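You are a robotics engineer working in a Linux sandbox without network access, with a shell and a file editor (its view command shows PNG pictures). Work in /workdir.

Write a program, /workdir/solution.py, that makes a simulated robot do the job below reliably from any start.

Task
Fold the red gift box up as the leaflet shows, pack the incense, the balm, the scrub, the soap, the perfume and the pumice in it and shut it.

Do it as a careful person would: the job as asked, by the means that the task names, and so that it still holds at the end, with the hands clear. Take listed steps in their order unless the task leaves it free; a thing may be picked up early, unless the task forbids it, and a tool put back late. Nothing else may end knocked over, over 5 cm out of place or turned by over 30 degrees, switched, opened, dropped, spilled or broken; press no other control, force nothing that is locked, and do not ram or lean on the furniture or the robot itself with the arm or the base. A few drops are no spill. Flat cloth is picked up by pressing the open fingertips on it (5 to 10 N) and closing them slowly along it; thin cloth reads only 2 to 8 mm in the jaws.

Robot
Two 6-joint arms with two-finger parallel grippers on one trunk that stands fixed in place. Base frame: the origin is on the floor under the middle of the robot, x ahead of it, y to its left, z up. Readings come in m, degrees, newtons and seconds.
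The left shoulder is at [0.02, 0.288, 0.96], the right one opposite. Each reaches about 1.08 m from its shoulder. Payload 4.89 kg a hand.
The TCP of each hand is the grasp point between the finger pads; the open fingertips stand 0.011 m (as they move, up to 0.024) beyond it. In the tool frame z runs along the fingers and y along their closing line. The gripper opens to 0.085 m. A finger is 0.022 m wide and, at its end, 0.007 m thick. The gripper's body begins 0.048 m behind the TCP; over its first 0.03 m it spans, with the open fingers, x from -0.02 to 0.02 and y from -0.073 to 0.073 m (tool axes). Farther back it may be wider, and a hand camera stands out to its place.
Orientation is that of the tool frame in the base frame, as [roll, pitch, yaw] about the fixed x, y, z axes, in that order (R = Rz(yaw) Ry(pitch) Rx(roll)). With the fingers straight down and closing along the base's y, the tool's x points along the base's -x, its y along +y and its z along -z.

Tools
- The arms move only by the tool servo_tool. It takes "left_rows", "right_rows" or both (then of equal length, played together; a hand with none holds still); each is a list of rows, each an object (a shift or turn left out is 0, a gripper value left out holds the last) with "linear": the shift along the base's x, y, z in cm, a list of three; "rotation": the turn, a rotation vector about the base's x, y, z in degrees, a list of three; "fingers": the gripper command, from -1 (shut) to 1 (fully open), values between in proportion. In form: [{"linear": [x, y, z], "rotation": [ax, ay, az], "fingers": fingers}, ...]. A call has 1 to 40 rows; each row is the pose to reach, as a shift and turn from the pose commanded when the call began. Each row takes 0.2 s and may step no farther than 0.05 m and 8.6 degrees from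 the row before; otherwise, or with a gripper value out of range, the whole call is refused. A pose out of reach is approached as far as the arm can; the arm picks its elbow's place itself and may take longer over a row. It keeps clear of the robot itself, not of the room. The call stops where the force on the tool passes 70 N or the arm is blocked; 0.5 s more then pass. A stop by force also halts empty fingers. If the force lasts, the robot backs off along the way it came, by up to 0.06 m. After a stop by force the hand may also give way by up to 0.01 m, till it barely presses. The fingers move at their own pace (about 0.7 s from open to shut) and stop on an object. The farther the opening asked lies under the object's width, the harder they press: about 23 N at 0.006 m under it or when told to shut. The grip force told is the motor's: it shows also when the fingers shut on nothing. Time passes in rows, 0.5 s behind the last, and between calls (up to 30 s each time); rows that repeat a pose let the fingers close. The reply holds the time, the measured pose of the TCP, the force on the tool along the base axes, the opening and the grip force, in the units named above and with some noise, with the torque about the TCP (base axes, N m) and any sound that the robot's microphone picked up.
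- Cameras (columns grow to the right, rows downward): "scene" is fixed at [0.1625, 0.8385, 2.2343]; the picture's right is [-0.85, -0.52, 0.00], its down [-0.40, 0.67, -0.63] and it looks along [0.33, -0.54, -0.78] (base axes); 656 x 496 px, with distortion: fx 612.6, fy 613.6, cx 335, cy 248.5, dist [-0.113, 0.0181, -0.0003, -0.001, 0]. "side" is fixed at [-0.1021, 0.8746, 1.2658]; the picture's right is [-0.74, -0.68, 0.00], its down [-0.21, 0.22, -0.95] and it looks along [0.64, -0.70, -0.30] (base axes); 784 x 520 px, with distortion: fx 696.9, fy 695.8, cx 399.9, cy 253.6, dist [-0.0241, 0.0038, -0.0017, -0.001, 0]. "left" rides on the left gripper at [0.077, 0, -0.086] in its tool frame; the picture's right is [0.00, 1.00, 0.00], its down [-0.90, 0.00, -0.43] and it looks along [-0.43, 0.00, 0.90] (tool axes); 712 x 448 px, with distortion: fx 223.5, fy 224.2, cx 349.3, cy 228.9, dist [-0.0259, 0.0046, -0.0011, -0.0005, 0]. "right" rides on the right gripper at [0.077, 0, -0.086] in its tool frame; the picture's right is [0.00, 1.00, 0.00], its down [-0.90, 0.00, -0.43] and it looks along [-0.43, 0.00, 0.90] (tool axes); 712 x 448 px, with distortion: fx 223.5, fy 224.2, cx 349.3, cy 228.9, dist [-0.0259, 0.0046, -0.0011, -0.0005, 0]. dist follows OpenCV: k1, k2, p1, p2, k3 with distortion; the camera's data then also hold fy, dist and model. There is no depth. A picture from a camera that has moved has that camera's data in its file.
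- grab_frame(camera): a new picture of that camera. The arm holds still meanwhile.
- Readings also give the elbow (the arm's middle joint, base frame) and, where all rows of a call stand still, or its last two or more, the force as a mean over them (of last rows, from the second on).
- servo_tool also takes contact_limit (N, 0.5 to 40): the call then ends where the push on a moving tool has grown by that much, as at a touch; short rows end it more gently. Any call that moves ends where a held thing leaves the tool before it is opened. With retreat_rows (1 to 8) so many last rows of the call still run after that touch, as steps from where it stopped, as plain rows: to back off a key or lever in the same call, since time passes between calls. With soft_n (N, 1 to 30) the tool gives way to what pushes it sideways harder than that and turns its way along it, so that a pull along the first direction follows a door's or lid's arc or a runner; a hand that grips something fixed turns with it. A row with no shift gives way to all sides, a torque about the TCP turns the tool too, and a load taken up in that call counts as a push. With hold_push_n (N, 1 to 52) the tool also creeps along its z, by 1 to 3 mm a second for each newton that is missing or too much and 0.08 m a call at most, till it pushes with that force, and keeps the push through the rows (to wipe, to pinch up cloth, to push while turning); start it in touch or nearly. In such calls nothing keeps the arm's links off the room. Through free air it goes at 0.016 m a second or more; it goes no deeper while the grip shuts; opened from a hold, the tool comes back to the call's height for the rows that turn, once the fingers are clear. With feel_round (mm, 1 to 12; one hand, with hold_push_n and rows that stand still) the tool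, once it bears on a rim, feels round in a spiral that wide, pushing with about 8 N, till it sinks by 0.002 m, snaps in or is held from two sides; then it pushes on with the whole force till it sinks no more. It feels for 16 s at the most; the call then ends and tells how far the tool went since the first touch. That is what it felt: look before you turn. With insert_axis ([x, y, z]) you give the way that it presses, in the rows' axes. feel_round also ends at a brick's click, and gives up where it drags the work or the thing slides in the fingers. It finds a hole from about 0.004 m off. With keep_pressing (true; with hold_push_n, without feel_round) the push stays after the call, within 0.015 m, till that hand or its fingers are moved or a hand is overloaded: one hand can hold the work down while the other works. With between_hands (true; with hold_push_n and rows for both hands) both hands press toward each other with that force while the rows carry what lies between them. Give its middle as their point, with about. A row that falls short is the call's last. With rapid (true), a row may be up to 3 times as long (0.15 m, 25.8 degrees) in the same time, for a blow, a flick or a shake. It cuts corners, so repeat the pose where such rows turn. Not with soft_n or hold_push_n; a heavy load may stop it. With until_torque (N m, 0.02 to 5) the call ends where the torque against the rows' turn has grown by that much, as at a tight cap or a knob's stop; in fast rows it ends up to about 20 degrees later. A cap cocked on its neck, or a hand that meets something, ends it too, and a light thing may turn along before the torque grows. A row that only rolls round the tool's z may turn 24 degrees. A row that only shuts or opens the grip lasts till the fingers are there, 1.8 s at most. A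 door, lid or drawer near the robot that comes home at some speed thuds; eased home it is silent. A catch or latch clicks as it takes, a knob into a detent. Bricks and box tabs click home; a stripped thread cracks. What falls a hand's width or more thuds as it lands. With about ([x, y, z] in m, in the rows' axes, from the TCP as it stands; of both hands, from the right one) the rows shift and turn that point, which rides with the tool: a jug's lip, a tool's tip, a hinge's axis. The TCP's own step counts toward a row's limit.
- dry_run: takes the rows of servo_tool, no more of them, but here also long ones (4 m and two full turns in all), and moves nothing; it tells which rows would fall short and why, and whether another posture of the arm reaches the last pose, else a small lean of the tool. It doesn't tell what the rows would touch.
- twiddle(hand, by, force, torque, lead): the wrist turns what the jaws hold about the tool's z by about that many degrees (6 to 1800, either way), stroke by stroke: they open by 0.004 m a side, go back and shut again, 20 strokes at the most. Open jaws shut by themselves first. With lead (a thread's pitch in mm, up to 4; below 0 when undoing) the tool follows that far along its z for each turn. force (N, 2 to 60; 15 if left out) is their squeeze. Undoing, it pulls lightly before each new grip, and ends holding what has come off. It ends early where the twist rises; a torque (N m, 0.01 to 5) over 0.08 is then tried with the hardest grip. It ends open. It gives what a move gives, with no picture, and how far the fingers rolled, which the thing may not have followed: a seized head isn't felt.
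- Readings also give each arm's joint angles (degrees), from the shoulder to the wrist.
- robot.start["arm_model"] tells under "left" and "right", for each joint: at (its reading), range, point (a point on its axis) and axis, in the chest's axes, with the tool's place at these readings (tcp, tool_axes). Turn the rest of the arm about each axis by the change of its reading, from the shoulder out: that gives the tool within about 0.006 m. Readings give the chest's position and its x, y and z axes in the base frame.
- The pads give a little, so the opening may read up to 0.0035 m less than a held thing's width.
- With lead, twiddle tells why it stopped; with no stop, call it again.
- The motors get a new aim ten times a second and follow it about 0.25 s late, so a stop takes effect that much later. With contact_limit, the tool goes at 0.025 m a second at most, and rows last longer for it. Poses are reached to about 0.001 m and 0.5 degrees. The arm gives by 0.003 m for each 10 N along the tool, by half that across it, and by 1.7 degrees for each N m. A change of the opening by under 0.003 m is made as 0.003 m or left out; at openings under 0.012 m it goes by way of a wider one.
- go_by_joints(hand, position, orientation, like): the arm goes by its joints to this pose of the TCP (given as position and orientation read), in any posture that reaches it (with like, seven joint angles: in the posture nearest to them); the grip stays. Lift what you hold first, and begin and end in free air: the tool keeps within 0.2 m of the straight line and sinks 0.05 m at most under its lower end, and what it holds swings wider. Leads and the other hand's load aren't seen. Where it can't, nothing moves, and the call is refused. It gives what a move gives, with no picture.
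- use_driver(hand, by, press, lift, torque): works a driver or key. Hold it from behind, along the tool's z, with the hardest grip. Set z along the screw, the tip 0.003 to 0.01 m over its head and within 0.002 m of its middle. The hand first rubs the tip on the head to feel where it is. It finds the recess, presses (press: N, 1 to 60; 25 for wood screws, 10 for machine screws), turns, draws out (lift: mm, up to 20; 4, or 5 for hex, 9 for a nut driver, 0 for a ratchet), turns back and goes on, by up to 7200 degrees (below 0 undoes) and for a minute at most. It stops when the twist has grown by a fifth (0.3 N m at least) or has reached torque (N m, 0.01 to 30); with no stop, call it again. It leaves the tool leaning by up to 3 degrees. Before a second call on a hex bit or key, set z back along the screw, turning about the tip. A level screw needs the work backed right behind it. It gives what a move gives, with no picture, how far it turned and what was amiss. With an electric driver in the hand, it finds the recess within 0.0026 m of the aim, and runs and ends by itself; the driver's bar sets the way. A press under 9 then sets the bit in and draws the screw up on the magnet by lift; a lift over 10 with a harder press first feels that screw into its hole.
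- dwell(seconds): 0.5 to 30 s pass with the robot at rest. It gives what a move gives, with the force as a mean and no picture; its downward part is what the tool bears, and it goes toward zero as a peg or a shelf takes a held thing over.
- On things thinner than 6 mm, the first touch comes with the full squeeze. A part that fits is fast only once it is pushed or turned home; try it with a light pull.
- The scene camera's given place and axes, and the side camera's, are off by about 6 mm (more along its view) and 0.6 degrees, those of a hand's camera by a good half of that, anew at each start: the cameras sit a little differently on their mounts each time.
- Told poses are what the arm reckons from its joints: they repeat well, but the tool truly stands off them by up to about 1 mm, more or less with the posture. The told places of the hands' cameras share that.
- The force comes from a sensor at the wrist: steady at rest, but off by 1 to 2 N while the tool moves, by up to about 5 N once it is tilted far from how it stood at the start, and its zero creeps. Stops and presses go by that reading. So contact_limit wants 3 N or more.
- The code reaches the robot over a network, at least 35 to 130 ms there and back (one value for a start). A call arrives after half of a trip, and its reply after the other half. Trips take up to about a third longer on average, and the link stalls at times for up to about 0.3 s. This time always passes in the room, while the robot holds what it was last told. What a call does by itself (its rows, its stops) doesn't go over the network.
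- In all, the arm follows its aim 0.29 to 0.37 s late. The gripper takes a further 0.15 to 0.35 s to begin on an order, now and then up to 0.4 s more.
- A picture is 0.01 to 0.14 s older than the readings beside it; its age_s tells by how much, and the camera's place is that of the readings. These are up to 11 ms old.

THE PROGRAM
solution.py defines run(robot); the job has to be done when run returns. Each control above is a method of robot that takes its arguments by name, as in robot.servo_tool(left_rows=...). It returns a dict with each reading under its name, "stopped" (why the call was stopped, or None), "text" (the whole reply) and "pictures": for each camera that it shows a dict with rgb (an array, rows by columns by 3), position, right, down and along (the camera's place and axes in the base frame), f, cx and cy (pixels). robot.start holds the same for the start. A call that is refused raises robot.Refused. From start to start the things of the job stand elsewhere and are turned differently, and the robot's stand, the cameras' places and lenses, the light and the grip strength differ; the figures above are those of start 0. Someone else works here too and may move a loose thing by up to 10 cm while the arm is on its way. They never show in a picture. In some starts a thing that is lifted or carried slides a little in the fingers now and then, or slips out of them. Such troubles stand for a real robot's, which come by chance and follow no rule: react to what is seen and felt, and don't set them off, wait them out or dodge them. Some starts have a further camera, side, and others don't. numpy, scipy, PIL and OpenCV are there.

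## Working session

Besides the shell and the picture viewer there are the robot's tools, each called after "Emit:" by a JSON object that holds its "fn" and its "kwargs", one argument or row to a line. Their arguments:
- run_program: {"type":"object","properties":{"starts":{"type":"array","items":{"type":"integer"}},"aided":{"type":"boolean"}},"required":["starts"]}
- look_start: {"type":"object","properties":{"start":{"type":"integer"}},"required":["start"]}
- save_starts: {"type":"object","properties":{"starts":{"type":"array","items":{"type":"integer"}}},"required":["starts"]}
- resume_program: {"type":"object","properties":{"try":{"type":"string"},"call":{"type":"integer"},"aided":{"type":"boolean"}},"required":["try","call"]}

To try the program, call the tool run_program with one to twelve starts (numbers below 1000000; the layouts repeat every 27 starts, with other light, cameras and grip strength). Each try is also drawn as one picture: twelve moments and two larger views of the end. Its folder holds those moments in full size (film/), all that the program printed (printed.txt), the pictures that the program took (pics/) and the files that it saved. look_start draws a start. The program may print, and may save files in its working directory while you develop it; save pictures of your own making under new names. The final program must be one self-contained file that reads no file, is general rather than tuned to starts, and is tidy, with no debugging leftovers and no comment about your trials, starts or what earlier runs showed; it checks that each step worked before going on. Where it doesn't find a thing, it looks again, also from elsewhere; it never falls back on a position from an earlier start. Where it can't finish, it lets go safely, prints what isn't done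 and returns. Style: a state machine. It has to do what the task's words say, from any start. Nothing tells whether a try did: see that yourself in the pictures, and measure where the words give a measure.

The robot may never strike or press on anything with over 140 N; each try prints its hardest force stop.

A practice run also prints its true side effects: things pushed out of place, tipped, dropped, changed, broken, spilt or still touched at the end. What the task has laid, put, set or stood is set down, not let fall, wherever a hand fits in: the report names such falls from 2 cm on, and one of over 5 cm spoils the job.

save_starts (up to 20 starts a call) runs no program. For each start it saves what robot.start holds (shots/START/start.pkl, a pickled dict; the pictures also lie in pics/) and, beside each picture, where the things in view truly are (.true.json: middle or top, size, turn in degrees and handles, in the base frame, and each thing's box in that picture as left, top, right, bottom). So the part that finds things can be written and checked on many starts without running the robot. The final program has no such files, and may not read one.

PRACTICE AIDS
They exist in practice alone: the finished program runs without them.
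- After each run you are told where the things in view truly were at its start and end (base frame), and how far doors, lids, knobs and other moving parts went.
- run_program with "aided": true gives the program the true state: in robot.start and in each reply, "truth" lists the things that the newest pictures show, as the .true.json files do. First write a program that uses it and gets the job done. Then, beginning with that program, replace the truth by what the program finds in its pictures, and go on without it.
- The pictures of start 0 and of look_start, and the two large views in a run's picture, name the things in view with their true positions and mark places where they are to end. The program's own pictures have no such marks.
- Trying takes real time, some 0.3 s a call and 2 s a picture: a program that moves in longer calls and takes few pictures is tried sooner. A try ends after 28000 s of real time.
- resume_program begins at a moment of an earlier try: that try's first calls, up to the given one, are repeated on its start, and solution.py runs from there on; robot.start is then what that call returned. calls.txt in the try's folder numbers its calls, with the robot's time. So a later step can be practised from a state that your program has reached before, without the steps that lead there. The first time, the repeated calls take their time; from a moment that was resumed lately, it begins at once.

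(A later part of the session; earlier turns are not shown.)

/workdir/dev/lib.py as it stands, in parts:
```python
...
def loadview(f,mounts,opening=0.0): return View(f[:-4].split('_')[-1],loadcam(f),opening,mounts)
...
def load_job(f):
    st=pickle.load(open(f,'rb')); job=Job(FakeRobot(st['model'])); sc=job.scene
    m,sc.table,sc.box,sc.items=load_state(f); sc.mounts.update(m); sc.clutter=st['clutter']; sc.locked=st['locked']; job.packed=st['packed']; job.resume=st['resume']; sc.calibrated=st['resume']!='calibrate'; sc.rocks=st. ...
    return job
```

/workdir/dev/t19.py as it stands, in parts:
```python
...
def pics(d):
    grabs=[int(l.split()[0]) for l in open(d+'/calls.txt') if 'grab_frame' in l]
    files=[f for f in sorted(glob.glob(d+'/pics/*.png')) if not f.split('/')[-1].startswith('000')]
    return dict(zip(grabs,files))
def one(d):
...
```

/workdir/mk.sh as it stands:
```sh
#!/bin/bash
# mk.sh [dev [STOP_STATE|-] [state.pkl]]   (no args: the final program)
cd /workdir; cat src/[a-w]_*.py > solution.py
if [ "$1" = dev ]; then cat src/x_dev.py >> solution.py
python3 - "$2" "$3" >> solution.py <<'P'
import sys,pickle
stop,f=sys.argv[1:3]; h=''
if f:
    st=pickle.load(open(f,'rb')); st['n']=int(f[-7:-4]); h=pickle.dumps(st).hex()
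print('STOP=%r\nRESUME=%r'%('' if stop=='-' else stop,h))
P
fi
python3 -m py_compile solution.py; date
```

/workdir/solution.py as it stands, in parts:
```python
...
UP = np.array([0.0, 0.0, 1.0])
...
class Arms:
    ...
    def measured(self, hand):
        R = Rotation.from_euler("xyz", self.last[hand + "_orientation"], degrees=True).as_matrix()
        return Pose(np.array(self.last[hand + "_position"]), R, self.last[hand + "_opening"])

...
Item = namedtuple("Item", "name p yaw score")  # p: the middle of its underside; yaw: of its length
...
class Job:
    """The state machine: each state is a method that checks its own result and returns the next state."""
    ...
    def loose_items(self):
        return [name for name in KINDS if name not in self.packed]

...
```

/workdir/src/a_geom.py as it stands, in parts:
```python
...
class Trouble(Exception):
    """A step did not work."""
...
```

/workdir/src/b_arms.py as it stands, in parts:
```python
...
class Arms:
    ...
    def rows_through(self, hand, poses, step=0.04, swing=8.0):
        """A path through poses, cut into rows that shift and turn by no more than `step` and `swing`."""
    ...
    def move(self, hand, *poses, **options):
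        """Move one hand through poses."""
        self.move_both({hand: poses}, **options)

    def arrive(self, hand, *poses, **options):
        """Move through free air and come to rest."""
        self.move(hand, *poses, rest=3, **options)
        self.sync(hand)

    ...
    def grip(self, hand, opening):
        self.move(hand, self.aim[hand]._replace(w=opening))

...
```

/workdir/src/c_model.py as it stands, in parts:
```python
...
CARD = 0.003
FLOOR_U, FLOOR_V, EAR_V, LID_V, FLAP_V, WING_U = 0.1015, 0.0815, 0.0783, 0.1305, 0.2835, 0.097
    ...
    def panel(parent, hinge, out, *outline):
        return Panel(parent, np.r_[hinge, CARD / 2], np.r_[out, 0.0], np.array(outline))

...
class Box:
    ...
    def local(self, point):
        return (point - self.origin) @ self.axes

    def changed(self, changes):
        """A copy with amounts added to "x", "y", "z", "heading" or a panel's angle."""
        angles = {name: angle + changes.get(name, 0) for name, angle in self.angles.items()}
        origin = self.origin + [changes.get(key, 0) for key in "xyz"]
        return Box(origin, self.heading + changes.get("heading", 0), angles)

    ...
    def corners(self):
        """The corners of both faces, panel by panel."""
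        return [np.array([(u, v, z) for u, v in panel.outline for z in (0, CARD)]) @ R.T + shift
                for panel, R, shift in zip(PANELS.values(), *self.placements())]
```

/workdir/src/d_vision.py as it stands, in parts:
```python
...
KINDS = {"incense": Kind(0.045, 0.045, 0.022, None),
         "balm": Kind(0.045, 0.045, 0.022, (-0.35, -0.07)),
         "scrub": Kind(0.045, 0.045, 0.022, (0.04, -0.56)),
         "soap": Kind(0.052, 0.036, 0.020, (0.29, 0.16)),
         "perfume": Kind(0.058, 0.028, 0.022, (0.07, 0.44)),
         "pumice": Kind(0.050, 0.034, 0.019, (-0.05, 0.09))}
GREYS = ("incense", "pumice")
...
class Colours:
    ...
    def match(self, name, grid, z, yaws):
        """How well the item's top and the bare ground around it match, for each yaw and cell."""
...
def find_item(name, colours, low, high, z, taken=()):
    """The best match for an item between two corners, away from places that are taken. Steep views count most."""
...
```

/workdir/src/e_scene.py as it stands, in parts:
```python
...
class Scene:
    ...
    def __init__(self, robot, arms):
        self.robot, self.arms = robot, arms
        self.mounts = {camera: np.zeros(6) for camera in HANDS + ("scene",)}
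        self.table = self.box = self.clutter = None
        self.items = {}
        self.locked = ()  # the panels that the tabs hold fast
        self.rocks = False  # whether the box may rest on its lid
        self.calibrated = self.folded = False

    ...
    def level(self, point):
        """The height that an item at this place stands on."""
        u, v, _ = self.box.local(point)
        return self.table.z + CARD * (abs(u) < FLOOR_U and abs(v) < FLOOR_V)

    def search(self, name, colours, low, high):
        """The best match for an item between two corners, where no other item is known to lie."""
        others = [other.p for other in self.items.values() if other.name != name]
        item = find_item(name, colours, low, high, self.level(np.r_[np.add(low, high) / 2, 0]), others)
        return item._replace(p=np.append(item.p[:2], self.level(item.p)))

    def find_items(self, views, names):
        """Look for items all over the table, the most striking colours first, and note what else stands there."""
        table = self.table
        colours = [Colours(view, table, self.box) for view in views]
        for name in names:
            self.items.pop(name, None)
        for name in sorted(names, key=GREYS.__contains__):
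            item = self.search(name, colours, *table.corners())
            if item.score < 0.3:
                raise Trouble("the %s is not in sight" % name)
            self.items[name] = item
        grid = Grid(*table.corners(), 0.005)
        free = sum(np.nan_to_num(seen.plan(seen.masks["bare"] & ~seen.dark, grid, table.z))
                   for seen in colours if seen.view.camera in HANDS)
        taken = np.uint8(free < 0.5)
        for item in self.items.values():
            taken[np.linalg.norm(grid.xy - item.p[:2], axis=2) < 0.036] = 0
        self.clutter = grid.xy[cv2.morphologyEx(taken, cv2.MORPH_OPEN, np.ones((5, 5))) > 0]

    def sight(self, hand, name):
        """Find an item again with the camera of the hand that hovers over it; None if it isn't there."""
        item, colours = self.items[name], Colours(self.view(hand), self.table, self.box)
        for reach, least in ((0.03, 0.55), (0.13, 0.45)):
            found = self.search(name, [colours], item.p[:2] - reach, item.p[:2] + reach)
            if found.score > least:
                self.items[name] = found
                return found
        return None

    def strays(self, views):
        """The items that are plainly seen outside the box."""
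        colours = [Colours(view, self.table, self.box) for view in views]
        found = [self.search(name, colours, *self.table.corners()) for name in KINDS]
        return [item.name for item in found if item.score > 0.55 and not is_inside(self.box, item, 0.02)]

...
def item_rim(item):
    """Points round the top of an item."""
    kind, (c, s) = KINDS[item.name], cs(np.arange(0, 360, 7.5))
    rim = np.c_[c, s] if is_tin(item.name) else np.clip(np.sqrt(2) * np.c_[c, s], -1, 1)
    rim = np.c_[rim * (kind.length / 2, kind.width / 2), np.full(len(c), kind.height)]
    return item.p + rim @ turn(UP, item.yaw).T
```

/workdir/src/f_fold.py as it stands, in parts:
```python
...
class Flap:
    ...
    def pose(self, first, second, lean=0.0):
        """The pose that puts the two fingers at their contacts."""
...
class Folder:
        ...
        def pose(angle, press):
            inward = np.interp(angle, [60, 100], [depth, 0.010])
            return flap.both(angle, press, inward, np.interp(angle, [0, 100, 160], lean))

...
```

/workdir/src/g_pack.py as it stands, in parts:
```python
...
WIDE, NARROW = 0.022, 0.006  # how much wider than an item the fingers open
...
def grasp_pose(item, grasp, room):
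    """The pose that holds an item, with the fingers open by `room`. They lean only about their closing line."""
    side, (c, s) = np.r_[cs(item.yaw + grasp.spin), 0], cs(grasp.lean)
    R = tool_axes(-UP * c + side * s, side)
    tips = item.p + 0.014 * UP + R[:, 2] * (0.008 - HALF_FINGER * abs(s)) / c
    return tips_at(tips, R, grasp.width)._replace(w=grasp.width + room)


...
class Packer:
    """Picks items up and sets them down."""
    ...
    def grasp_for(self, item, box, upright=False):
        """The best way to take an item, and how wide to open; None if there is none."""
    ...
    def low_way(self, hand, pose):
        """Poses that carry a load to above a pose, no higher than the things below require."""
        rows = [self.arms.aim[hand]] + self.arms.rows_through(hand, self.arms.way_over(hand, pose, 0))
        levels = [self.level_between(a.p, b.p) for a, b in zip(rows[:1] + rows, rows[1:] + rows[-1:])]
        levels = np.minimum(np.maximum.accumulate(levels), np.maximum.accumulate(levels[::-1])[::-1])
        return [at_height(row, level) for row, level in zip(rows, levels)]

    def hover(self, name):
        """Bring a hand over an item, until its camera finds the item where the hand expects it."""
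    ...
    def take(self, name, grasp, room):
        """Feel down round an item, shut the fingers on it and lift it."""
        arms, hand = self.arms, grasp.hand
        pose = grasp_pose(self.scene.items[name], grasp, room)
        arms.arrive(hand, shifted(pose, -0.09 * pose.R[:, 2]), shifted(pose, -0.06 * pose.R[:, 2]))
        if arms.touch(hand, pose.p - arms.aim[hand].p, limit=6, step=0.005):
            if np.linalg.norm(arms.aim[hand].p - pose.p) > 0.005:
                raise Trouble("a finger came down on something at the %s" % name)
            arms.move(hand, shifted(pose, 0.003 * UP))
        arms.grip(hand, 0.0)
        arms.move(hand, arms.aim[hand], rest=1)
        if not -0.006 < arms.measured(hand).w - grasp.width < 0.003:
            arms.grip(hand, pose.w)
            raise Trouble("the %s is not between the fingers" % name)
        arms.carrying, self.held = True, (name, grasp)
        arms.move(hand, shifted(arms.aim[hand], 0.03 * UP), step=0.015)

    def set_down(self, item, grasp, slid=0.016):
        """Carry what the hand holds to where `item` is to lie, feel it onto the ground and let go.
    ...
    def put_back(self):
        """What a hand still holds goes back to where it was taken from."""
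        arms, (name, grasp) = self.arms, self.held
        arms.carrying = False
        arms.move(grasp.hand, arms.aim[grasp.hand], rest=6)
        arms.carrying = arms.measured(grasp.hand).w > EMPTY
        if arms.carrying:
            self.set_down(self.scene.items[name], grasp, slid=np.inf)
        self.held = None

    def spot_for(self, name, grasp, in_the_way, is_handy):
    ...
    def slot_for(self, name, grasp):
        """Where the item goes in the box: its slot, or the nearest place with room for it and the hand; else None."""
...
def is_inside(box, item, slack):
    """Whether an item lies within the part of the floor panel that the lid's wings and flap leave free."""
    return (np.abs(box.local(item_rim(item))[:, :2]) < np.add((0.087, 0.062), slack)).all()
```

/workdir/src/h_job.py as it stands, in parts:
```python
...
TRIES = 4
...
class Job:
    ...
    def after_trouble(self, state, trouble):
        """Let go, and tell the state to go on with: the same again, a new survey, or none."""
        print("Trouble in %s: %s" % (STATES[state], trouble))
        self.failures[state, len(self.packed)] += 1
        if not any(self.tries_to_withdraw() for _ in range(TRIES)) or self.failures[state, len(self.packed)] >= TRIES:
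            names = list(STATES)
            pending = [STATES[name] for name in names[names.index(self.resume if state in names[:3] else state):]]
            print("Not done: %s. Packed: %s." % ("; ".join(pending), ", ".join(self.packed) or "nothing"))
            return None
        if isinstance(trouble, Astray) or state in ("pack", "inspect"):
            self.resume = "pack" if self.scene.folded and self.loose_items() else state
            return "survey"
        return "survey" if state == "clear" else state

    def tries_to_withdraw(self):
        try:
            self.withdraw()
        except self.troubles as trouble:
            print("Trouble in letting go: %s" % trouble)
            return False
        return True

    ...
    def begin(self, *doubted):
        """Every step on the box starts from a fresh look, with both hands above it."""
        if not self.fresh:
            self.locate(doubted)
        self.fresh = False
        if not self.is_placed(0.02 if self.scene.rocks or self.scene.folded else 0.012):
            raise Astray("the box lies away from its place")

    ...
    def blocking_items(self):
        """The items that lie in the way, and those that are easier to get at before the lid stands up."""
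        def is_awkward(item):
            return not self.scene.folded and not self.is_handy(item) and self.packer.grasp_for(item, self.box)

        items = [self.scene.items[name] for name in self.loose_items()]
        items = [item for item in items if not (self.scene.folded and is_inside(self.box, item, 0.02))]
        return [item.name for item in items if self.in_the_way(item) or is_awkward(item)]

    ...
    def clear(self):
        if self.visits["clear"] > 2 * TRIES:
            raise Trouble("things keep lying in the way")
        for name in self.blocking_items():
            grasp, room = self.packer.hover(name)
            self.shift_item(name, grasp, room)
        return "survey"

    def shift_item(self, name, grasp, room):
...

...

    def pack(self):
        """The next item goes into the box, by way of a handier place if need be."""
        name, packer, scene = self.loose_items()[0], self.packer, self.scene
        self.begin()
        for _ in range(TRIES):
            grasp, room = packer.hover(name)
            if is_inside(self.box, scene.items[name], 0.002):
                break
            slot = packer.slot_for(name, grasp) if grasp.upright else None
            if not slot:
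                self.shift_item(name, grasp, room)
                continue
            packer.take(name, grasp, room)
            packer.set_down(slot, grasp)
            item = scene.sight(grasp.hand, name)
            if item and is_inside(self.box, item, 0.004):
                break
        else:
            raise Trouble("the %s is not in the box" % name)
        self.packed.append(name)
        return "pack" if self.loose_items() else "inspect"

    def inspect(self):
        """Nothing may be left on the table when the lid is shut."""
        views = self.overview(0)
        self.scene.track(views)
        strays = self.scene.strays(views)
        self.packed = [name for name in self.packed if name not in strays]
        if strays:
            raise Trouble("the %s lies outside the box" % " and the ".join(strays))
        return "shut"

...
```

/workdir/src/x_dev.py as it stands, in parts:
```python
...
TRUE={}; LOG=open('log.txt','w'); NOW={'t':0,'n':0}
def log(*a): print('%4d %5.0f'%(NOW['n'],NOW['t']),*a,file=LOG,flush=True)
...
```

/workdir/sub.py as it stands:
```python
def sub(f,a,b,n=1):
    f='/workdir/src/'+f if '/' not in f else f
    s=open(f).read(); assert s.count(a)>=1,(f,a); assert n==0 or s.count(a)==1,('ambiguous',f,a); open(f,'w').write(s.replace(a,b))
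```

```bash
cd /workdir && grep STATE runs/052_start133/log.txt | cut -c1-40 | tr '\n' ';' ; cat > dev/hook2.py <<'E'

_sd=Packer.set_down; ONCE=set()
def _set(self,item,grasp,**k):
    if item.name in DROPS and item.name not in ONCE and is_inside(self.scene.box,item,0.01):
        ONCE.add(item.name); arms=self.arms; pose=grasp_pose(item,grasp,NARROW); way=self.low_way(grasp.hand,pose._replace(w=0.0))
        rows=arms.rows_through(grasp.hand,way,step=0.004); d=np.array([np.linalg.norm((r.p-pose.p)[:2]) for r in rows])
        i=int(np.argmin(np.abs(d-DROPS[item.name]))); dw=np.array([np.linalg.norm((r.p-pose.p)[:2]) for r in way])
        arms.arrive(grasp.hand,*[r for r,x in zip(way,dw) if x>d[i]],rows[i]); arms.carrying=False
        log('DROP',item.name,'uvz',self.scene.box.local(np.array(TRUE[item.name]['centre'])).round(3),'rows',len(way),'left',int((dw<=d[i]).sum()))
        arms.grip(grasp.hand,grasp.width+0.012); arms.move(grasp.hand,arms.aim[grasp.hand],rest=3); arms.grip(grasp.hand,0.0); arms.carrying=True
        T=TRUE[item.name]; log('FELL',self.scene.box.local(np.array(T['centre'])).round(3),'tilt',T.get('tilt'),T.get('foot_top_z'))
        raise Trouble('emulated slip')
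    return _sd(self,item,grasp,**k)
Packer.set_down=_set
E
python3 - <<'E'
from sub import sub
sub('h_job.py','''        self.failures[state, len(self.packed)] += 1
        if not any(self.tries_to_withdraw() for _ in range(TRIES)) or self.failures[state, len(self.packed)] >= TRIES:
''','''        self.failures[state, len(self.packed)] += 1
        worn_out = self.failures[state, len(self.packed)] >= TRIES * (2 if state in ("clear", "pack") else 1)
        if not any(self.tries_to_withdraw() for _ in range(TRIES)) or worn_out:
''')
sub('h_job.py','''self.visits["clear"] > 2 * TRIES''','''self.visits["clear"] > 3 * TRIES''')
E
```

```text
  13    21 STATE -> clear ;  39    91 STATE -> survey ;  46    98 STATE -> align {};  75   170 STATE -> calibrate ;  94   201 STATE -> align {'left': [1.4,;  94   201 STATE -> far_side ; 116   252 STATE -> near_side ; 129   284 STATE -> back_ears ; 147   332 STATE -> front_ears ; 166   384 STATE -> front_wall ; 186   429 STATE -> lock ; 223   510 STATE -> back_wall ; 233   523 STATE -> align {'left': [1.4,; 243   553 STATE -> back_wall ; 257   598 STATE -> far_wing ; 280   658 STATE -> near_wing ; 295   702 STATE -> flap ; 319   754 STATE -> tray_down ; 327   777 STATE -> survey ; 334   786 STATE -> align {'left': [1.4,; 344   816 STATE -> pack ; 361   848 STATE -> align {'left': [1.4,; 361   848 STATE -> pack ; 378   894 STATE -> pack ; 396   932 STATE -> pack ; 414   970 STATE -> pack ; 431  1006 STATE -> pack ; 448  1042 STATE -> pack ; 464  1076 STATE -> inspect ; 467  1081 STATE -> shut ; 496  1155 STATE -> None ;
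```

```bash
cd /workdir && cat >> dev/hook2.py <<'E'
_at=Job.after_trouble
def _after(self,state,trouble):
    r=_at(self,state,trouble)
    if r is None and self.loose_items() and state!='shut':
        n=self.loose_items()[0]; log('GAVE UP',n,TRUE[n]); self.packed.append(n); self.resume='pack' if self.loose_items() else 'shut'
        self.scene.items[n]=Item(n,np.r_[TRUE[n]['centre'][:2],0.743],TRUE[n]['yaw'],1.0); return 'survey'
    return r
Job.after_trouble=_after
E
./mk.sh dev - runs/052_start133/state_361.pkl && cat dev/hook2.py >> solution.py && echo "DROPS=dict(incense=0.09,balm=0.03,scrub=0.105,soap=0.05,perfume=0.13,pumice=0.08)" >> solution.py && python3 -m py_compile solution.py
```

```text
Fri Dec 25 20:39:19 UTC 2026
```

Emit:
{"fn": "resume_program", "kwargs": {
  "try": "052_start133",
  "call": 361,
  "aided": true
}}

```text
start 133: the program ran to its end; ended at 2104 s after 570 calls; force stops 0; side effects: gift incense was dropped, not set down; incense was let fall 7 cm into its place; scrub was let fall 3 cm into its place; soap was let fall 3 cm into its place; pumice was let fall 4 cm into its place; picture: runs/053_start133/film.png
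truly, at the start (base frame, m): red gift box middle [0.815, -0.097, 0.741], turned 153.0 degrees; incense middle [0.734, 0.22, 0.751], turned 165.0 degrees; red gift box inside top [0.814, -0.099, 0.743], turned 153.0 degrees; balm middle [0.943, 0.264, 0.751], turned -53.0 degrees; scrub middle [0.929, 0.174, 0.751], turned -58.0 degrees; soap middle [0.99, -0.26, 0.75], turned 109.0 degrees; perfume middle [0.717, -0.54, 0.751], turned 100.0 degrees; pumice middle [0.895, -0.466, 0.749], turned 67.0 degrees; red gift box right lid wing middle [0.617, -0.234, 0.741], turned to 0.0 degrees (shut 90.0, open 0.0); red gift box lid flap middle [0.679, -0.369, 0.741], turned to 0.0 degrees (shut 90.0, open 0.0); red gift box lid middle [0.722, -0.283, 0.741], turned to 0.0 degrees (shut 90.0, open 0.0); red gift box right back ear middle [0.655, -0.135, 0.741], turned to 0.0 degrees (shut 90.0, open 0.0); red gift box back wall middle [0.767, -0.192, 0.741], turned to -0.0 degrees (shut 90.0, open 0.0); red gift box left lid wing middle [0.824, -0.337, 0.741], turned to 0.0 degrees (shut 90.0, open 0.0); red gift box right front ear middle [0.75, 0.055, 0.741], turned to -0.0 degrees (shut 90.0, open 0.0); red gift box right side middle [0.702, -0.041, 0.741], turned to 0.0 degrees (shut 90.0, open 0.0)
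truly, at the end (base frame, m): red gift box middle [0.746, 0.037, 0.741], turned 179.0 degrees; incense middle [0.779, 0.063, 0.754], turned -71.0 degrees; red gift box inside top [0.746, 0.035, 0.743], turned 179.0 degrees; balm middle [0.75, 0.007, 0.754], turned 16.0 degrees; scrub middle [0.817, 0.085, 0.765], turned -63.0 degrees; soap middle [0.752, 0.031, 0.775], turned 86.0 degrees; perfume middle [0.934, -0.167, 0.754], turned 164.0 degrees; pumice middle [0.698, 0.002, 0.76], turned 113.0 degrees; red gift box wall top middle [0.747, 0.115, 0.791], turned to 86.2 degrees (shut 90.0, open 0.0); red gift box front wall middle [0.747, 0.119, 0.766], turned to 89.4 degrees (shut 90.0, open 0.0); red gift box lid flap middle [0.747, 0.107, 0.77], turned to 87.0 degrees (shut 90.0, open 0.0); red gift box inner wall middle [0.747, 0.111, 0.767], turned to 93.0 degrees (shut 90.0, open 0.0); red gift box right front ear middle [0.674, 0.116, 0.766], turned to 89.6 degrees (shut 90.0, open 0.0); red gift box left front ear middle [0.819, 0.114, 0.766], turned to 89.6 degrees (shut 90.0, open 0.0)
truly, parts that move: red gift box right lid wing turns from 90 (shut) to 0 (open) degrees: 0 at the start, 0 to 172 on the way, 89.8 at the end; red gift box lid flap turns from 90 (shut) to 0 (open) degrees: 0 at the start, 0 to 104 on the way, 87 at the end; red gift box lid turns from 90 (shut) to 0 (open) degrees: 0 at the start, -1.5 to 92.6 on the way, 92.6 at the end; red gift box right back ear turns from 90 (shut) to 0 (open) degrees: 0 at the start, -30.8 to 166.7 on the way, 89.5 at the end; red gift box back wall turns from 90 (shut) to 0 (open) degrees: -0 at the start, -0.1 to 90.5 on the way, 87.4 at the end; red gift box left lid wing turns from 90 (shut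) to 0 (open) degrees: 0 at the start, 0 to 172 on the way, 91.3 at the end; red gift box right front ear turns from 90 (shut) to 0 (open) degrees: -0 at the start, -30.9 to 167.5 on the way, 89.6 at the end; red gift box right side turns from 90 (shut) to 0 (open) degrees: 0 at the start, 0 to 148.1 on the way, 90.3 at the end
n't be reached
Trouble in packing the six things: the scrub is not where it was
Trouble in packing the six things: the scrub can't be reached
Trouble in packing the six things: the scrub can't be reached
Trouble in packing the six things: the scrub is not where it was
Not done: packing the six things; checking that nothing is left out; shutting the lid. Packed: incense, balm.
Trouble in packing the six things: emulated slip
Trouble in packing the six things: the soap is not where it was
Trouble in packing the six things: the soap is not where it was
Trouble in packing the six things: the soap is not where it was
Trouble in packing the six things: the soap is not where it was
Trouble in packing the six things: the soap is not where it was
Trouble in packing the six things: the soap is not where it was
Trouble in packing the six things: the soap is not where it was
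Not done: packing the six things; checking that nothing is left out; shutting the lid. Packed: incense, balm, scrub.
Trouble in packing the six things: emulated slip
Trouble in packing the six things: the perfume is not where it was
Trouble in packing the six things: the perfume is not between the fingers
Trouble in packing the six things: a finger came down on something at the perfume
Trouble in packing the six things: the perfume is not between the fingers
Trouble in moving things out of the box's way: stopped in row 23 (right hand): the held thing left the tool; the commanded pose is now the measured one
Trouble in packing the six things: the perfume is not between the fingers
Trouble in packing the six things: the perfume is not between the fingers
Trouble in packing the six things: the perfume is not between the fingers
Not done: packing the six things; checking that nothing is left out; shutting the lid. Packed: incense, balm, scrub, soap.
Trouble in packing the six things: emulated slip
Trouble in packing the six things: the pumice can't be reached
Trouble in packing the six things: the pumice can't be reached
Trouble in packing the six things: the pumice can't be reached
Trouble in packing the six things: the pumice can't be reached
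Trouble in packing the six things: the pumice can't be reached
Trouble in packing the six things: the pumice can't be reached
Trouble in packing the six things: the pumice can't be reached
Not done: packing the six things; checking that nothing is left out; shutting the lid. Packed: incense, balm, scrub, soap, perfume.
Done: the box is folded, packed and shut.
```

```bash
cd /workdir && grep -E "DROP|FELL|GAVE|sight (scrub|soap|perfume|pumice)|row 23" runs/053_start133/log.txt | cut -c1-210 | awk '!s[substr($0,12,60)]++' | head -44; ls runs/053_start133/film
```

```text
 372   871 DROP incense uvz [-0.031 -0.064  0.082] rows 27 left 11
 375   875 FELL [-0.028 -0.028  0.014] tilt 180 [0.743, 0.765]
 400   937 DROP balm uvz [-0.019  0.006  0.073] rows 27 left 4
 403   941 FELL [-0.011  0.059  0.014] tilt 180 [0.743, 0.765]
 435  1017 sight scrub [0.93  0.175 0.74 ] 0 s0.80 err [1. 1.] 0 uv [-0.176 -0.136  0.   ] 0.7s
 441  1032 DROP scrub uvz [-0.033 -0.038  0.082] rows 27 left 11
 444  1036 FELL [-0.036 -0.046  0.036] tilt 0 [0.765, 0.787]
 525  1220 GAVE UP scrub {'name': 'scrub', 'centre': [0.789, 0.086, 0.776], 'size': [0.045, 0.045, 0.022], 'yaw': -173.0, 'tilt': 0, 'foot_top_z': [0.765, 0.787]}
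 537  1245 sight soap [ 0.979 -0.261  0.74 ] 48 s0.82 err [-0.  0.] 0 uv [-0.227  0.299  0.   ] 0.6s
 543  1259 DROP soap uvz [-0.     0.005  0.079] rows 15 left 3
 546  1264 FELL [-0.     0.004  0.035] tilt 0 [0.765, 0.785]
 639  1490 GAVE UP soap {'name': 'soap', 'centre': [0.754, 0.036, 0.775], 'size': [0.052, 0.036, 0.02], 'yaw': 87.0, 'tilt': 0, 'foot_top_z': [0.765, 0.785]}
 651  1514 sight perfume [ 0.716 -0.54   0.74 ] 100 s0.71 err [-1.  0.] 0 uv [0.035 0.58  0.   ] 0.8s
 657  1529 DROP perfume uvz [0.05  0.096 0.127] rows 25 left 6
 660  1533 FELL [0.02  0.092 0.027] tilt 88 [0.743, 0.791]
 687  1589 sight perfume [ 0.735 -0.048  0.74 ] 45 s0.48 err [3. 4.] -4 uv [0.018 0.089 0.   ] 1.1s
 689  1592 sight perfume [ 0.738 -0.045  0.74 ] 50 s0.49 err [6. 7.] 0 uv [0.015 0.086 0.   ] 1.1s
 707  1632 sight perfume [ 0.734 -0.051  0.74 ] 50 s0.51 err [5. 4.] 0 uv [0.019 0.091 0.   ] 1.0s
 722  1665 sight perfume [ 0.73  -0.054  0.74 ] 45 s0.55 err [1. 1.] -4 uv [0.022 0.094 0.   ] 1.0s
 738  1705 sight perfume [ 0.724 -0.057  0.74 ] 40 s0.50 err [-3. -2.] -4 uv [0.03  0.089 0.   ] 1.0s
 745  1727   . set_down<_set r F[-0. -1. -1.] w0.0 perfume[0.933, -0.17, 0.754] row 23 (right hand): the held thing left the tool; the comm
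 747  1735 TROUBLE clear stopped in row 23 (right hand): the held thing left the tool; the commanded pose is now the measured one -> survey
 759  1763 sight perfume [ 0.93  -0.169  0.74 ] 162 s0.59 err [-3.  1.] 2 uv [-0.187  0.203  0.   ] 0.8s
 777  1808 sight perfume [ 0.931 -0.168  0.74 ] 162 s0.57 err [-2.  1.] 0 uv [-0.188  0.201  0.   ] 0.8s
 795  1853 sight perfume [ 0.932 -0.167  0.74 ] 164 s0.57 err [-1.  1.] 0 uv [-0.188  0.2    0.   ] 0.6s
 801  1870 GAVE UP perfume {'name': 'perfume', 'centre': [0.934, -0.167, 0.754], 'size': [0.058, 0.028, 0.022], 'yaw': 164.0, 'tilt': 90, 'foot_top_z': [0.74, 0.768]}
 813  1892 sight pumice [ 0.895 -0.465  0.74 ] 66 s0.80 err [-0.  1.] -1 uv [-0.153  0.499  0.   ] 0.7s
 819  1906 DROP pumice uvz [0.021 0.041 0.079] rows 19 left 4
 822  1911 FELL [0.048 0.036 0.02 ] tilt 90 [0.743, 0.777]
 894  2024 GAVE UP pumice {'name': 'pumice', 'centre': [0.697, -0.001, 0.76], 'size': [0.05, 0.034, 0.019], 'yaw': 113.0, 'tilt': 90, 'foot_top_z': [0.743, 0.777]}
00_0s.png
01_127s.png
02_257s.png
03_641s.png
04_1011s.png
05_1177s.png
06_1437s.png
07_1618s.png
08_1792s.png
09_1942s.png
10_1988s.png
11_2104s.png
```

```bash
cd /workdir; grep -A6 " items " runs/053_start133/log.txt | grep -E " items |scrub|soap|perfume|pumice" | awk '/ items /{n=$1; next} {print n,$0}' | grep -E "^(4[5-9].|5[0-2].) +scrub|^(5[5-9].|6[0-3].) +soap|^(6[6-9].|7..) +perf|^8[2-9]. +pum" | cut -c1-90 | awk 'NR%2==1'; sed -n 1,40p dev/t19.py | cut -c1-220; ls runs/053_start133/pics | sed -n '1,6p'
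```

```text
453            scrub [0.797 0.081 0.743] 0 s0.33 err [ 8. -5.] 0 
476            scrub [0.797 0.081 0.743] 0 s0.33 err [ 8. -5.] 0 
499            scrub [0.797 0.081 0.743] 0 s0.33 err [ 8. -5.] 0 
519            scrub [0.797 0.081 0.743] 0 s0.34 err [ 8. -5.] 0 
568            soap [0.758 0.041 0.743] 86 s0.38 err [4. 5.] -2 
594            soap [0.758 0.045 0.743] 86 s0.38 err [4. 9.] -2 
620            soap [0.758 0.043 0.743] 87 s0.38 err [4. 7.] 0 
669            perfume [ 0.732 -0.061  0.74 ] 58 s0.47 err [-0. -9.] 10 
702            perfume [ 0.729 -0.049  0.74 ] 50 s0.55 err [-0.  6.] 0 
735            perfume [ 0.729 -0.051  0.74 ] 39 s0.54 err [2. 4.] -6 
772            perfume [ 0.935 -0.168  0.74 ] 162 s0.57 err [2. 1.] 0 
831            pumice [1.145 0.351 0.74 ] 84 s0.52 err [448. 352.] -29
851            pumice [1.149 0.356 0.74 ] 94 s0.51 err [452. 357.] -18
871            pumice [1.148 0.354 0.74 ] 93 s0.52 err [451. 355.] -20
891            pumice [1.148 0.356 0.74 ] 93 s0.53 err [451. 357.] -20
from lib import *
from multiprocessing import Pool
def pics(d):
    grabs=[int(l.split()[0]) for l in open(d+'/calls.txt') if 'grab_frame' in l]
    files=[f for f in sorted(glob.glob(d+'/pics/*.png')) if not f.split('/')[-1].startswith('000')]
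    return dict(zip(grabs,files))
def one(d):
    F=pics(d); S=[f for f in sorted(glob.glob(d+'/state_*.pkl')) if pickle.load(open(f,'rb'))['state']=='shut']
    if not S: return d,''
    job=load_job(S[0]); n=int(S[0][-7:-4]); sc=job.scene; views=[loadview(F[k],sc.mounts) for k in sorted(F) if k>n][:2]
    table=sc.table; colours=[Colours(v,table,sc.box) for v in views]; low, high = (table.edge, table.ends[0]), (table.edge + 0.6, table.ends[1]); o=[]
    t=time.time()
    for name in KINDS:
        a=find_item(name,colours,low,high,table.z,[i.p for i in sc.items.values() if i.name!=name]); b=find_item(name,colours,low,high,table.z,[sc.box.at(u,v) for u in np.arange(-.09,.1,.03) for v in np.arange(-.075,.08,
        o.append('%s %.2f(%d) out %.2f'%(name[:2],a.score,1000*np.linalg.norm((a.p-sc.items[name].p)[:2]),b.score))
    return d[-7:],' | '.join(o)+' %.1fs'%(time.time()-t)
if __name__=='__main__':
    with Pool(4) as p:
        for r in p.imap(one,sorted(glob.glob('/workdir/runs/04[45]_*'))): print(*r)
411_scene.json
411_scene.png
413_left.json
413_left.png
414_right.json
414_right.png
```

```bash
cd /workdir && python3 - <<'E'
from sub import sub
sub('c_model.py','''    def changed(self, changes):
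''','''    def covers(self, point):
        """Whether a point lies over the floor panel."""
        return (np.abs(self.local(point)[:2]) < (FLOOR_U, FLOOR_V)).all()

    def changed(self, changes):
''')
sub('e_scene.py','''        u, v, _ = self.box.local(point)
        return self.table.z + CARD * (abs(u) < FLOOR_U and abs(v) < FLOOR_V)
''','''        return self.table.z + CARD * self.box.covers(point)
''')
sub('e_scene.py','''        """The best match for an item between two corners, where no other item is known to lie."""
        others = [other.p for other in self.items.values() if other.name != name]
        item = find_item(name, colours, low, high, self.level(np.r_[np.add(low, high) / 2, 0]), others)
        return item._replace(p=np.append(item.p[:2], self.level(item.p)))
''','''        """The best match for an item between two corners, beside the others or, if it fell, on top of one."""
        others = [other for other in self.items.values() if other.name != name]
        level = self.level(np.r_[np.add(low, high) / 2, 0])
        item = find_item(name, colours, low, high, level, [other.p for other in others])
        found = [item._replace(p=np.append(item.p[:2], self.level(item.p)))]
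        for other in others if name in self.fallen else ():
            if self.box.covers(other.p) and not {name, other.name} <= set(GREYS):
                top = other.p[2] + KINDS[other.name].height
                found.append(find_item(name, colours, other.p[:2] - 0.022, other.p[:2] + 0.022, top))
        return max(found, key=lambda match: match.score)
''')
sub('e_scene.py','''            item = self.search(name, colours, *table.corners())
            if item.score < 0.3:
                raise Trouble("the %s is not in sight" % name)
            self.items[name] = item
''','''            areas = [((self.fallen[name] - 0.15, self.fallen[name] + 0.15), 0.2)] if name in self.fallen else []
            for area, least in areas + [(table.corners(), 0.3)]:
                item = self.search(name, colours, *area)
                if item.score > least:
                    self.items[name] = item
                    break
            else:
                raise Trouble("the %s is not in sight" % name)
''')
sub('e_scene.py','''        self.items = {}
''','''        self.items = {}
        self.fallen = {}  # where items have slipped from the fingers; they may lie on their sides or on one another
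''')
sub('e_scene.py','''        for reach, least in ((0.03, 0.55), (0.13, 0.45)):
''','''        for reach, least in ((0.03, 0.55), (0.13, 0.25 if name in self.fallen else 0.45)):
''')
sub('e_scene.py','''item.score > 0.55 and not is_inside(self.box, item, 0.02)]''','''item.score > 0.55 and not self.box.covers(item.p)]''')
E
cat dev/lib.py | cut -c1-250; cat > dev/t24.py <<'E'
from lib import *
from t19 import pics
d='/workdir/runs/053_start133'; F=pics(d)
P={'incense':(.779,.066),'balm':(.753,.01),'scrub':(.789,.086),'soap':(.754,.036),'perfume':(.732,-.052),'pumice':(.704,.003)}
for n,name,known,fell in ((453,'scrub','incense balm',(.785,.078)),(568,'soap','incense balm scrub',(.753,.035)),(669,'perfume','incense balm scrub soap',(.70,-.056)),(772,'perfume','incense balm scrub soap',(.93,-.17)),(831,'pumice','incense balm scrub soap',(.73,0))):
    S=sorted(glob.glob(d+'/state_*.pkl')); f=[s for s in S if int(s[-7:-4])>=n][0]
    job=load_job(f); sc=job.scene; ks=[k for k in sorted(F) if k<=n][-5:]
    views=[loadview(F[k],sc.mounts) for k in ks]; sc.fallen={name:np.array(fell)}; t=time.time()
    sc.find_items(views,[name]); it=sc.items[name]; print(n,name,it.p.round(3),round(it.yaw),'%.2f'%it.score,P[name],'%.1fs'%(time.time()-t),job.packer.grasp_for(it,sc.box))
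E
./mk.sh; cd dev; python3 t24.py
```

```text
import sys,glob,json,time
sys.path.insert(0,'/workdir/dev')
from base import loadcam
for f in sorted(glob.glob('/workdir/src/[a-h]_*.py')): exec(compile(open(f).read(),f,'exec'))
np.set_printoptions(precision=4,suppress=True,linewidth=200)
def newmounts(): return {c:np.zeros(6) for c in ('left','right','scene','side')}
def loadview(f,mounts,opening=0.0): return View(f[:-4].split('_')[-1],loadcam(f),opening,mounts)
def shot_truth(s):
    T={}
    for f in glob.glob(f'/workdir/shots/{s%27}/pics/*.true.json'):
        d=json.load(open(f))
        for t in (d if isinstance(d,list) else d['things']): T[t['name'].replace('red gift box ','').replace('red gift ','')]=t
    return T
PIV={'right side':(.1015,0),'left side':(-.1015,0),'right front ear':(.1266,-.0783),'left front ear':(-.1266,-.0783),'right back ear':(.1266,.0783),'left back ear':(-.1266,.0783),'front wall':(0,-.0815),'wall top':(0,-.1306),'inner wall':(0,-.1374),'
def true_box(T):
    b=T['box']; a=np.radians(b['yaw']); c=np.array(b['centre'][:2])
    N=[n for n in PIV if n in T and T[n]['pivot'][2]<0.7445]
    P=np.array([(0,0)]+[PIV[n] for n in N]); Q=np.array([c]+[T[n]['pivot'][:2] for n in N])
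    res=lambda x: np.r_[(P@turn(UP,np.degrees(x[2]))[:2,:2].T+x[:2]-Q).ravel(),0.06*(x[2]-a)]
    x=least_squares(res,np.r_[c,a]).x
    return Box([x[0],x[1],0.74],np.degrees(x[2])+90)
def draw(view,box,reach=3,k=2):
    im=cv2.resize(np.uint8(np.clip(view.rgb[:,:,::-1],0,255)),None,fx=k,fy=k,interpolation=cv2.INTER_CUBIC)
    for c in box.corners():
        cv2.polylines(im,[cv2.convexHull(np.int32(16*((view.project(c)+0.5)*k-0.5)))],True,(255,200,0),1,cv2.LINE_AA,4)
    for p in view.outline_matches(box,reach)[2]: cv2.circle(im,tuple(np.int32(16*((p+0.5)*k-0.5))),24,(0,255,0),-1,cv2.LINE_AA,4)
    return im
S12=(0,1,4,7,8,9,14,16,19,20,24,26)
import pickle
def load_state(f):
    st=pickle.load(open(f,'rb')); m=newmounts(); m.update(st['mounts']); tab=Table.__new__(Table); vars(tab).update(st['table'])
    return m,tab,Box(*st['box']),{k:Item(*v) for k,v in st['items'].items()}
class FakeRobot:
    Refused=RuntimeError
    def __init__(s,model):
        s.start=pickle.load(open('/workdir/shots/0/start.pkl','rb')); s.start['arm_model']=model
def load_job(f):
    st=pickle.load(open(f,'rb')); job=Job(FakeRobot(st['model'])); sc=job.scene
    m,sc.table,sc.box,sc.items=load_state(f); sc.mounts.update(m); sc.clutter=st['clutter']; sc.locked=st['locked']; job.packed=st['packed']; job.resume=st['resume']; sc.calibrated=st['resume']!='calibrate'; sc.rocks=st.get('rocks',False); sc.folded=
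    return job
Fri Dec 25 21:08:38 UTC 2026
453 scrub [0.788 0.084 0.765] 0 0.44 (0.789, 0.086) 0.4s (Grasp(hand='left', spin=105, lean=0, width=0.045, upright=True), 0.022)
568 soap [0.754 0.037 0.765] 86 0.52 (0.754, 0.036) 1.5s (Grasp(hand='left', spin=180, lean=0, width=0.036, upright=True), 0.022)
669 perfume [ 0.937 -0.167  0.74 ] 164 0.57 (0.732, -0.052) 5.8s (Grasp(hand='right', spin=168, lean=10, width=0.028, upright=False), 0.022)
772 perfume [ 0.936 -0.166  0.74 ] 164 0.57 (0.732, -0.052) 1.7s (Grasp(hand='right', spin=180, lean=10, width=0.028, upright=True), 0.022)
831 pumice [0.744 0.019 0.763] 94 0.28 (0.704, 0.003) 1.5s (Grasp(hand='left', spin=0, lean=0, width=0.034, upright=True), 0.022)
```

```bash
cd /workdir/dev && ls ../runs/053_start133/pics/*.png | sed 's#.*/##' | tr '\n' ' ' | cut -c1-400; sed -i "s#F=pics(d)#F={int(f.split('/')[-1][:3])+361:f for f in glob.glob(d+'/pics/*.png')}#; s#((453,'scrub'#((772,'scrub'#; s#(568,'soap'#(772,'soap'#; s#(669,'perfume','incense balm scrub soap',(.70,-.056)),(772,'perfume'#(790,'perfume'#; s#(831,'pumice'#(851,'pumice','',(.73,0)),(831,'pumice'#" t24.py; sed -i "s#((772,'scrub'#((790,'scrub'#; s#(772,'soap'#(790,'soap'#" t24.py; python3 t24.py; grep -E " items " ../runs/053_start133/log.txt | cut -c1-5 | tr '\n' ' '
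```

```text
411_scene.png 413_left.png 414_right.png 416_left.png 429_left.png 430_right.png 432_left.png 433_right.png 434_scene.png 436_left.png 437_right.png 439_left.png 441_left.png 442_right.png 444_left.png 458_left.png 459_right.png 461_left.png 462_right.png 463_scene.png 465_left.png 466_right.png 468_right.png 480_right.png 484_left.png 485_right.png 487_left.png 500_left.png 501_right.png 503_left
790 scrub [0.927 0.175 0.74 ] 0 0.73 (0.789, 0.086) 0.5s (Grasp(hand='left', spin=180, lean=0, width=0.045, upright=True), 0.022)
790 soap [ 0.977 -0.261  0.74 ] 51 0.54 (0.754, 0.036) 5.2s (Grasp(hand='right', spin=180, lean=-10, width=0.036, upright=True), 0.022)
790 perfume [ 0.715 -0.538  0.74 ] 99 0.67 (0.732, -0.052) 5.6s (Grasp(hand='right', spin=0, lean=0, width=0.028, upright=True), 0.022)
851 pumice [0.783 0.063 0.763] 2 0.42 (0.704, 0.003) 1.5s (Grasp(hand='left', spin=180, lean=0, width=0.034, upright=True), 0.022)
831 pumice [0.777 0.055 0.765] 57 0.43 (0.704, 0.003) 1.4s (Grasp(hand='left', spin=180, lean=0, width=0.034, upright=True), 0.022)
 384   412   453   466   476   486   499   509   519   532   555   568   581   594   607   620   633   646   669   682   702   717   735   754   772   790   808   831   841   851   861   871   881   891   901  
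```

```bash
cd /workdir/dev && sed -i "s#\[:3\])+361:f#[:3]):f#; s#((790,'scrub'#((466,'scrub'#; s#(790,'soap'#(568,'soap'#; s#(790,'perfume'#(669,'perfume','',(.70,-.056)),(790,'perfume'#" t24.py; sed -i "s#    sc.find_items(views,\[name\]);#    sc.items={k:v for k,v in sc.items.items() if not (k=='perfume' and n>800)}; print([F[k][-13:-4] for k in ks],end=' '); sc.find_items(views,[name]);#" t24.py; python3 t24.py | cut -c1-230
```

```text
['/461_left', '462_right', '463_scene', '/465_left', '466_right'] 466 scrub [0.928 0.174 0.74 ] 0 0.75 (0.789, 0.086) 0.5s (Grasp(hand='left', spin=180, lean=0, width=0.045, upright=True), 0.022)
['561_scene', '/563_left', '564_right', '/566_left', '567_right'] 568 soap [ 0.977 -0.261  0.74 ] 48 0.58 (0.754, 0.036) 5.6s (Grasp(hand='right', spin=180, lean=-10, width=0.036, upright=True), 0.022)
['/661_left', '662_right', '/664_left', '/667_left', '668_right'] 669 perfume [ 0.715 -0.539  0.74 ] 99 0.64 (0.732, -0.052) 6.0s (Grasp(hand='right', spin=0, lean=0, width=0.028, upright=True), 0.022)
['783_right', '/785_left', '786_right', '787_scene', '790_right'] 790 perfume [ 0.727 -0.049  0.74 ] 45 0.51 (0.732, -0.052) 6.3s (Grasp(hand='right', spin=180, lean=0, width=0.028, upright=True), 0.022)
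['841_right', '842_scene', '/844_left', '845_right', '847_right'] 851 pumice [0.744 0.021 0.765] 88 0.42 (0.704, 0.003) 1.8s (Grasp(hand='left', spin=180, lean=0, width=0.034, upright=True), 0.022)
['823_right', '824_scene', '/826_left', '827_right', '829_right'] 831 pumice [0.744 0.021 0.765] 87 0.41 (0.704, 0.003) 1.7s (Grasp(hand='left', spin=180, lean=0, width=0.034, upright=True), 0.022)
```

```bash
cd /workdir/dev && python3 - <<'E'
s=open('t24.py').read()
import re
a=s.index("F={"); b=s.index("\nP=")
s=s[:a]+"G=[int(l.split()[0]) for l in open(d+'/calls.txt') if 'grab_frame' in l and int(l.split()[0])>361]; L=sorted(glob.glob(d+'/pics/*.png'),key=lambda f:int(f.split('/')[-1].split('_')[0]))[1:]; print(len(G),len(L)); F=dict(zip(G,L))"+s[b:]
s=s.replace("print([F[k][-13:-4] for k in ks],end=' ');","print(F[ks[-1]][-9:-4],end=' ');")
open('t24.py','w').write(s)
E
python3 t24.py | cut -c1-200
```

```text
279 279
scene 466 scrub [0.79  0.087 0.765] 0 0.53 (0.789, 0.086) 0.4s (Grasp(hand='left', spin=105, lean=0, width=0.045, upright=True), 0.022)
scene 568 soap [0.754 0.037 0.765] 86 0.54 (0.754, 0.036) 1.4s (Grasp(hand='left', spin=180, lean=0, width=0.036, upright=True), 0.022)
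scene 669 perfume [ 0.732 -0.06   0.74 ] 57 0.47 (0.732, -0.052) 1.7s (Grasp(hand='right', spin=180, lean=20, width=0.028, upright=True), 0.011)
scene 790 perfume [ 0.936 -0.167  0.74 ] 164 0.58 (0.732, -0.052) 1.7s (Grasp(hand='right', spin=180, lean=10, width=0.028, upright=True), 0.022)
scene 851 pumice [0.745 0.028 0.765] 86 0.44 (0.704, 0.003) 1.5s (Grasp(hand='left', spin=180, lean=0, width=0.034, upright=True), 0.022)
scene 831 pumice [0.746 0.028 0.765] 86 0.44 (0.704, 0.003) 1.5s (Grasp(hand='left', spin=180, lean=0, width=0.034, upright=True), 0.022)
```

```bash
cd /workdir && python3 - <<'E'
from sub import sub
sub('e_scene.py','''        self.fallen = {}  # where items have slipped from the fingers; they may lie on their sides or on one another
''','''        self.fallen = set()  # the items that have slipped from the fingers; they may lie on a side or on another
''')
sub('e_scene.py','''        for name in names:
            self.items.pop(name, None)
''','''        last = {name: self.items.pop(name).p[:2] for name in names if name in self.items}
''')
sub('e_scene.py','''            areas = [((self.fallen[name] - 0.15, self.fallen[name] + 0.15), 0.2)] if name in self.fallen else []
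''','''            areas = [((last[name] - 0.15, last[name] + 0.15), 0.25)] if name in self.fallen and name in last else []
''')
sub('e_scene.py','''        """Look for items all over the table, the most striking colours first, and note what else stands there."""
''','''        """Look for items all over the table, the most striking colours first, and note what else stands there.

        One that has fallen is first sought near where it fell."""
''')
sub('g_pack.py','''        if not -0.006 < arms.measured(hand).w - grasp.width < 0.003:
''','''        widths = [grasp.width] + [KINDS[name].height] * (name in self.scene.fallen)
        if not any(-0.006 < arms.measured(hand).w - width < 0.003 for width in widths):
''')
sub('g_pack.py','''        """What a hand still holds goes back to where it was taken from."""
        arms, (name, grasp) = self.arms, self.held
''','''        """What a hand still holds goes back to where it was taken from; what it has lost is noted as fallen."""
        arms, scene, (name, grasp) = self.arms, self.scene, self.held
''')
sub('g_pack.py','''            self.set_down(self.scene.items[name], grasp, slid=np.inf)
        self.held = None
''','''            self.set_down(scene.items[name], grasp, slid=np.inf)
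        else:
            scene.items[name] = scene.items[name]._replace(p=np.append(arms.aim[grasp.hand].p[:2], scene.table.z))
            scene.fallen.add(name)
            self.held = None
''')
sub('g_pack.py','''    """Whether an item lies within the part of the floor panel that the lid's wings and flap leave free."""
    return (np.abs(box.local(item_rim(item))[:, :2]) < np.add((0.087, 0.062), slack)).all()
''','''    """Whether an item lies on the floor panel, within the part that the lid's wings and flap leave free."""
    return (np.abs(box.local(item_rim(item))) < np.add((0.087, 0.062, 0.03), slack)).all()
''')
sub('h_job.py','''if not (self.scene.folded and is_inside(self.box, item, 0.02))]''','''if not (self.scene.folded and self.box.covers(item.p))]''')
s=open('src/h_job.py').read()
a=s.index('    def pack(self):'); b=s.index('    def inspect(self):')
s=s[:a]+'''    def pack(self):
        """The next item goes into the box. One that has fallen into it and can't be got at is left as it lies."""
        name = self.loose_items()[0]
        self.begin()
        if self.failures["pack", len(self.packed)] < TRIES or not self.box.covers(self.scene.items[name].p):
            self.stow(name)
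        self.packed.append(name)
        return "pack" if self.loose_items() else "inspect"

    def stow(self, name):
        """Lay an item in its slot, by way of a handier place if need be, until the hand's camera sees it there."""
        packer, scene = self.packer, self.scene
        for _ in range(TRIES):
            grasp, room = packer.hover(name)
            if is_inside(self.box, scene.items[name], 0.002):
                return
            slot = packer.slot_for(name, grasp) if grasp.upright else None
            if not slot:
                self.shift_item(name, grasp, room)
                continue
            packer.take(name, grasp, room)
            packer.set_down(slot, grasp)
            item = scene.sight(grasp.hand, name)
            if item and is_inside(self.box, item, 0.004):
                return
        raise Trouble("the %s is not in the box" % name)

'''+s[b:]
open('src/h_job.py','w').write(s)
E
./mk.sh dev - runs/052_start133/state_361.pkl && cat dev/hook2.py >> solution.py && echo "DROPS=dict(incense=0.09,balm=0.03,scrub=0.105,soap=0.05,perfume=0.13,pumice=0.08)" >> solution.py && python3 -m py_compile solution.py
```

```text
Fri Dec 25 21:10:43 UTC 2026
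```

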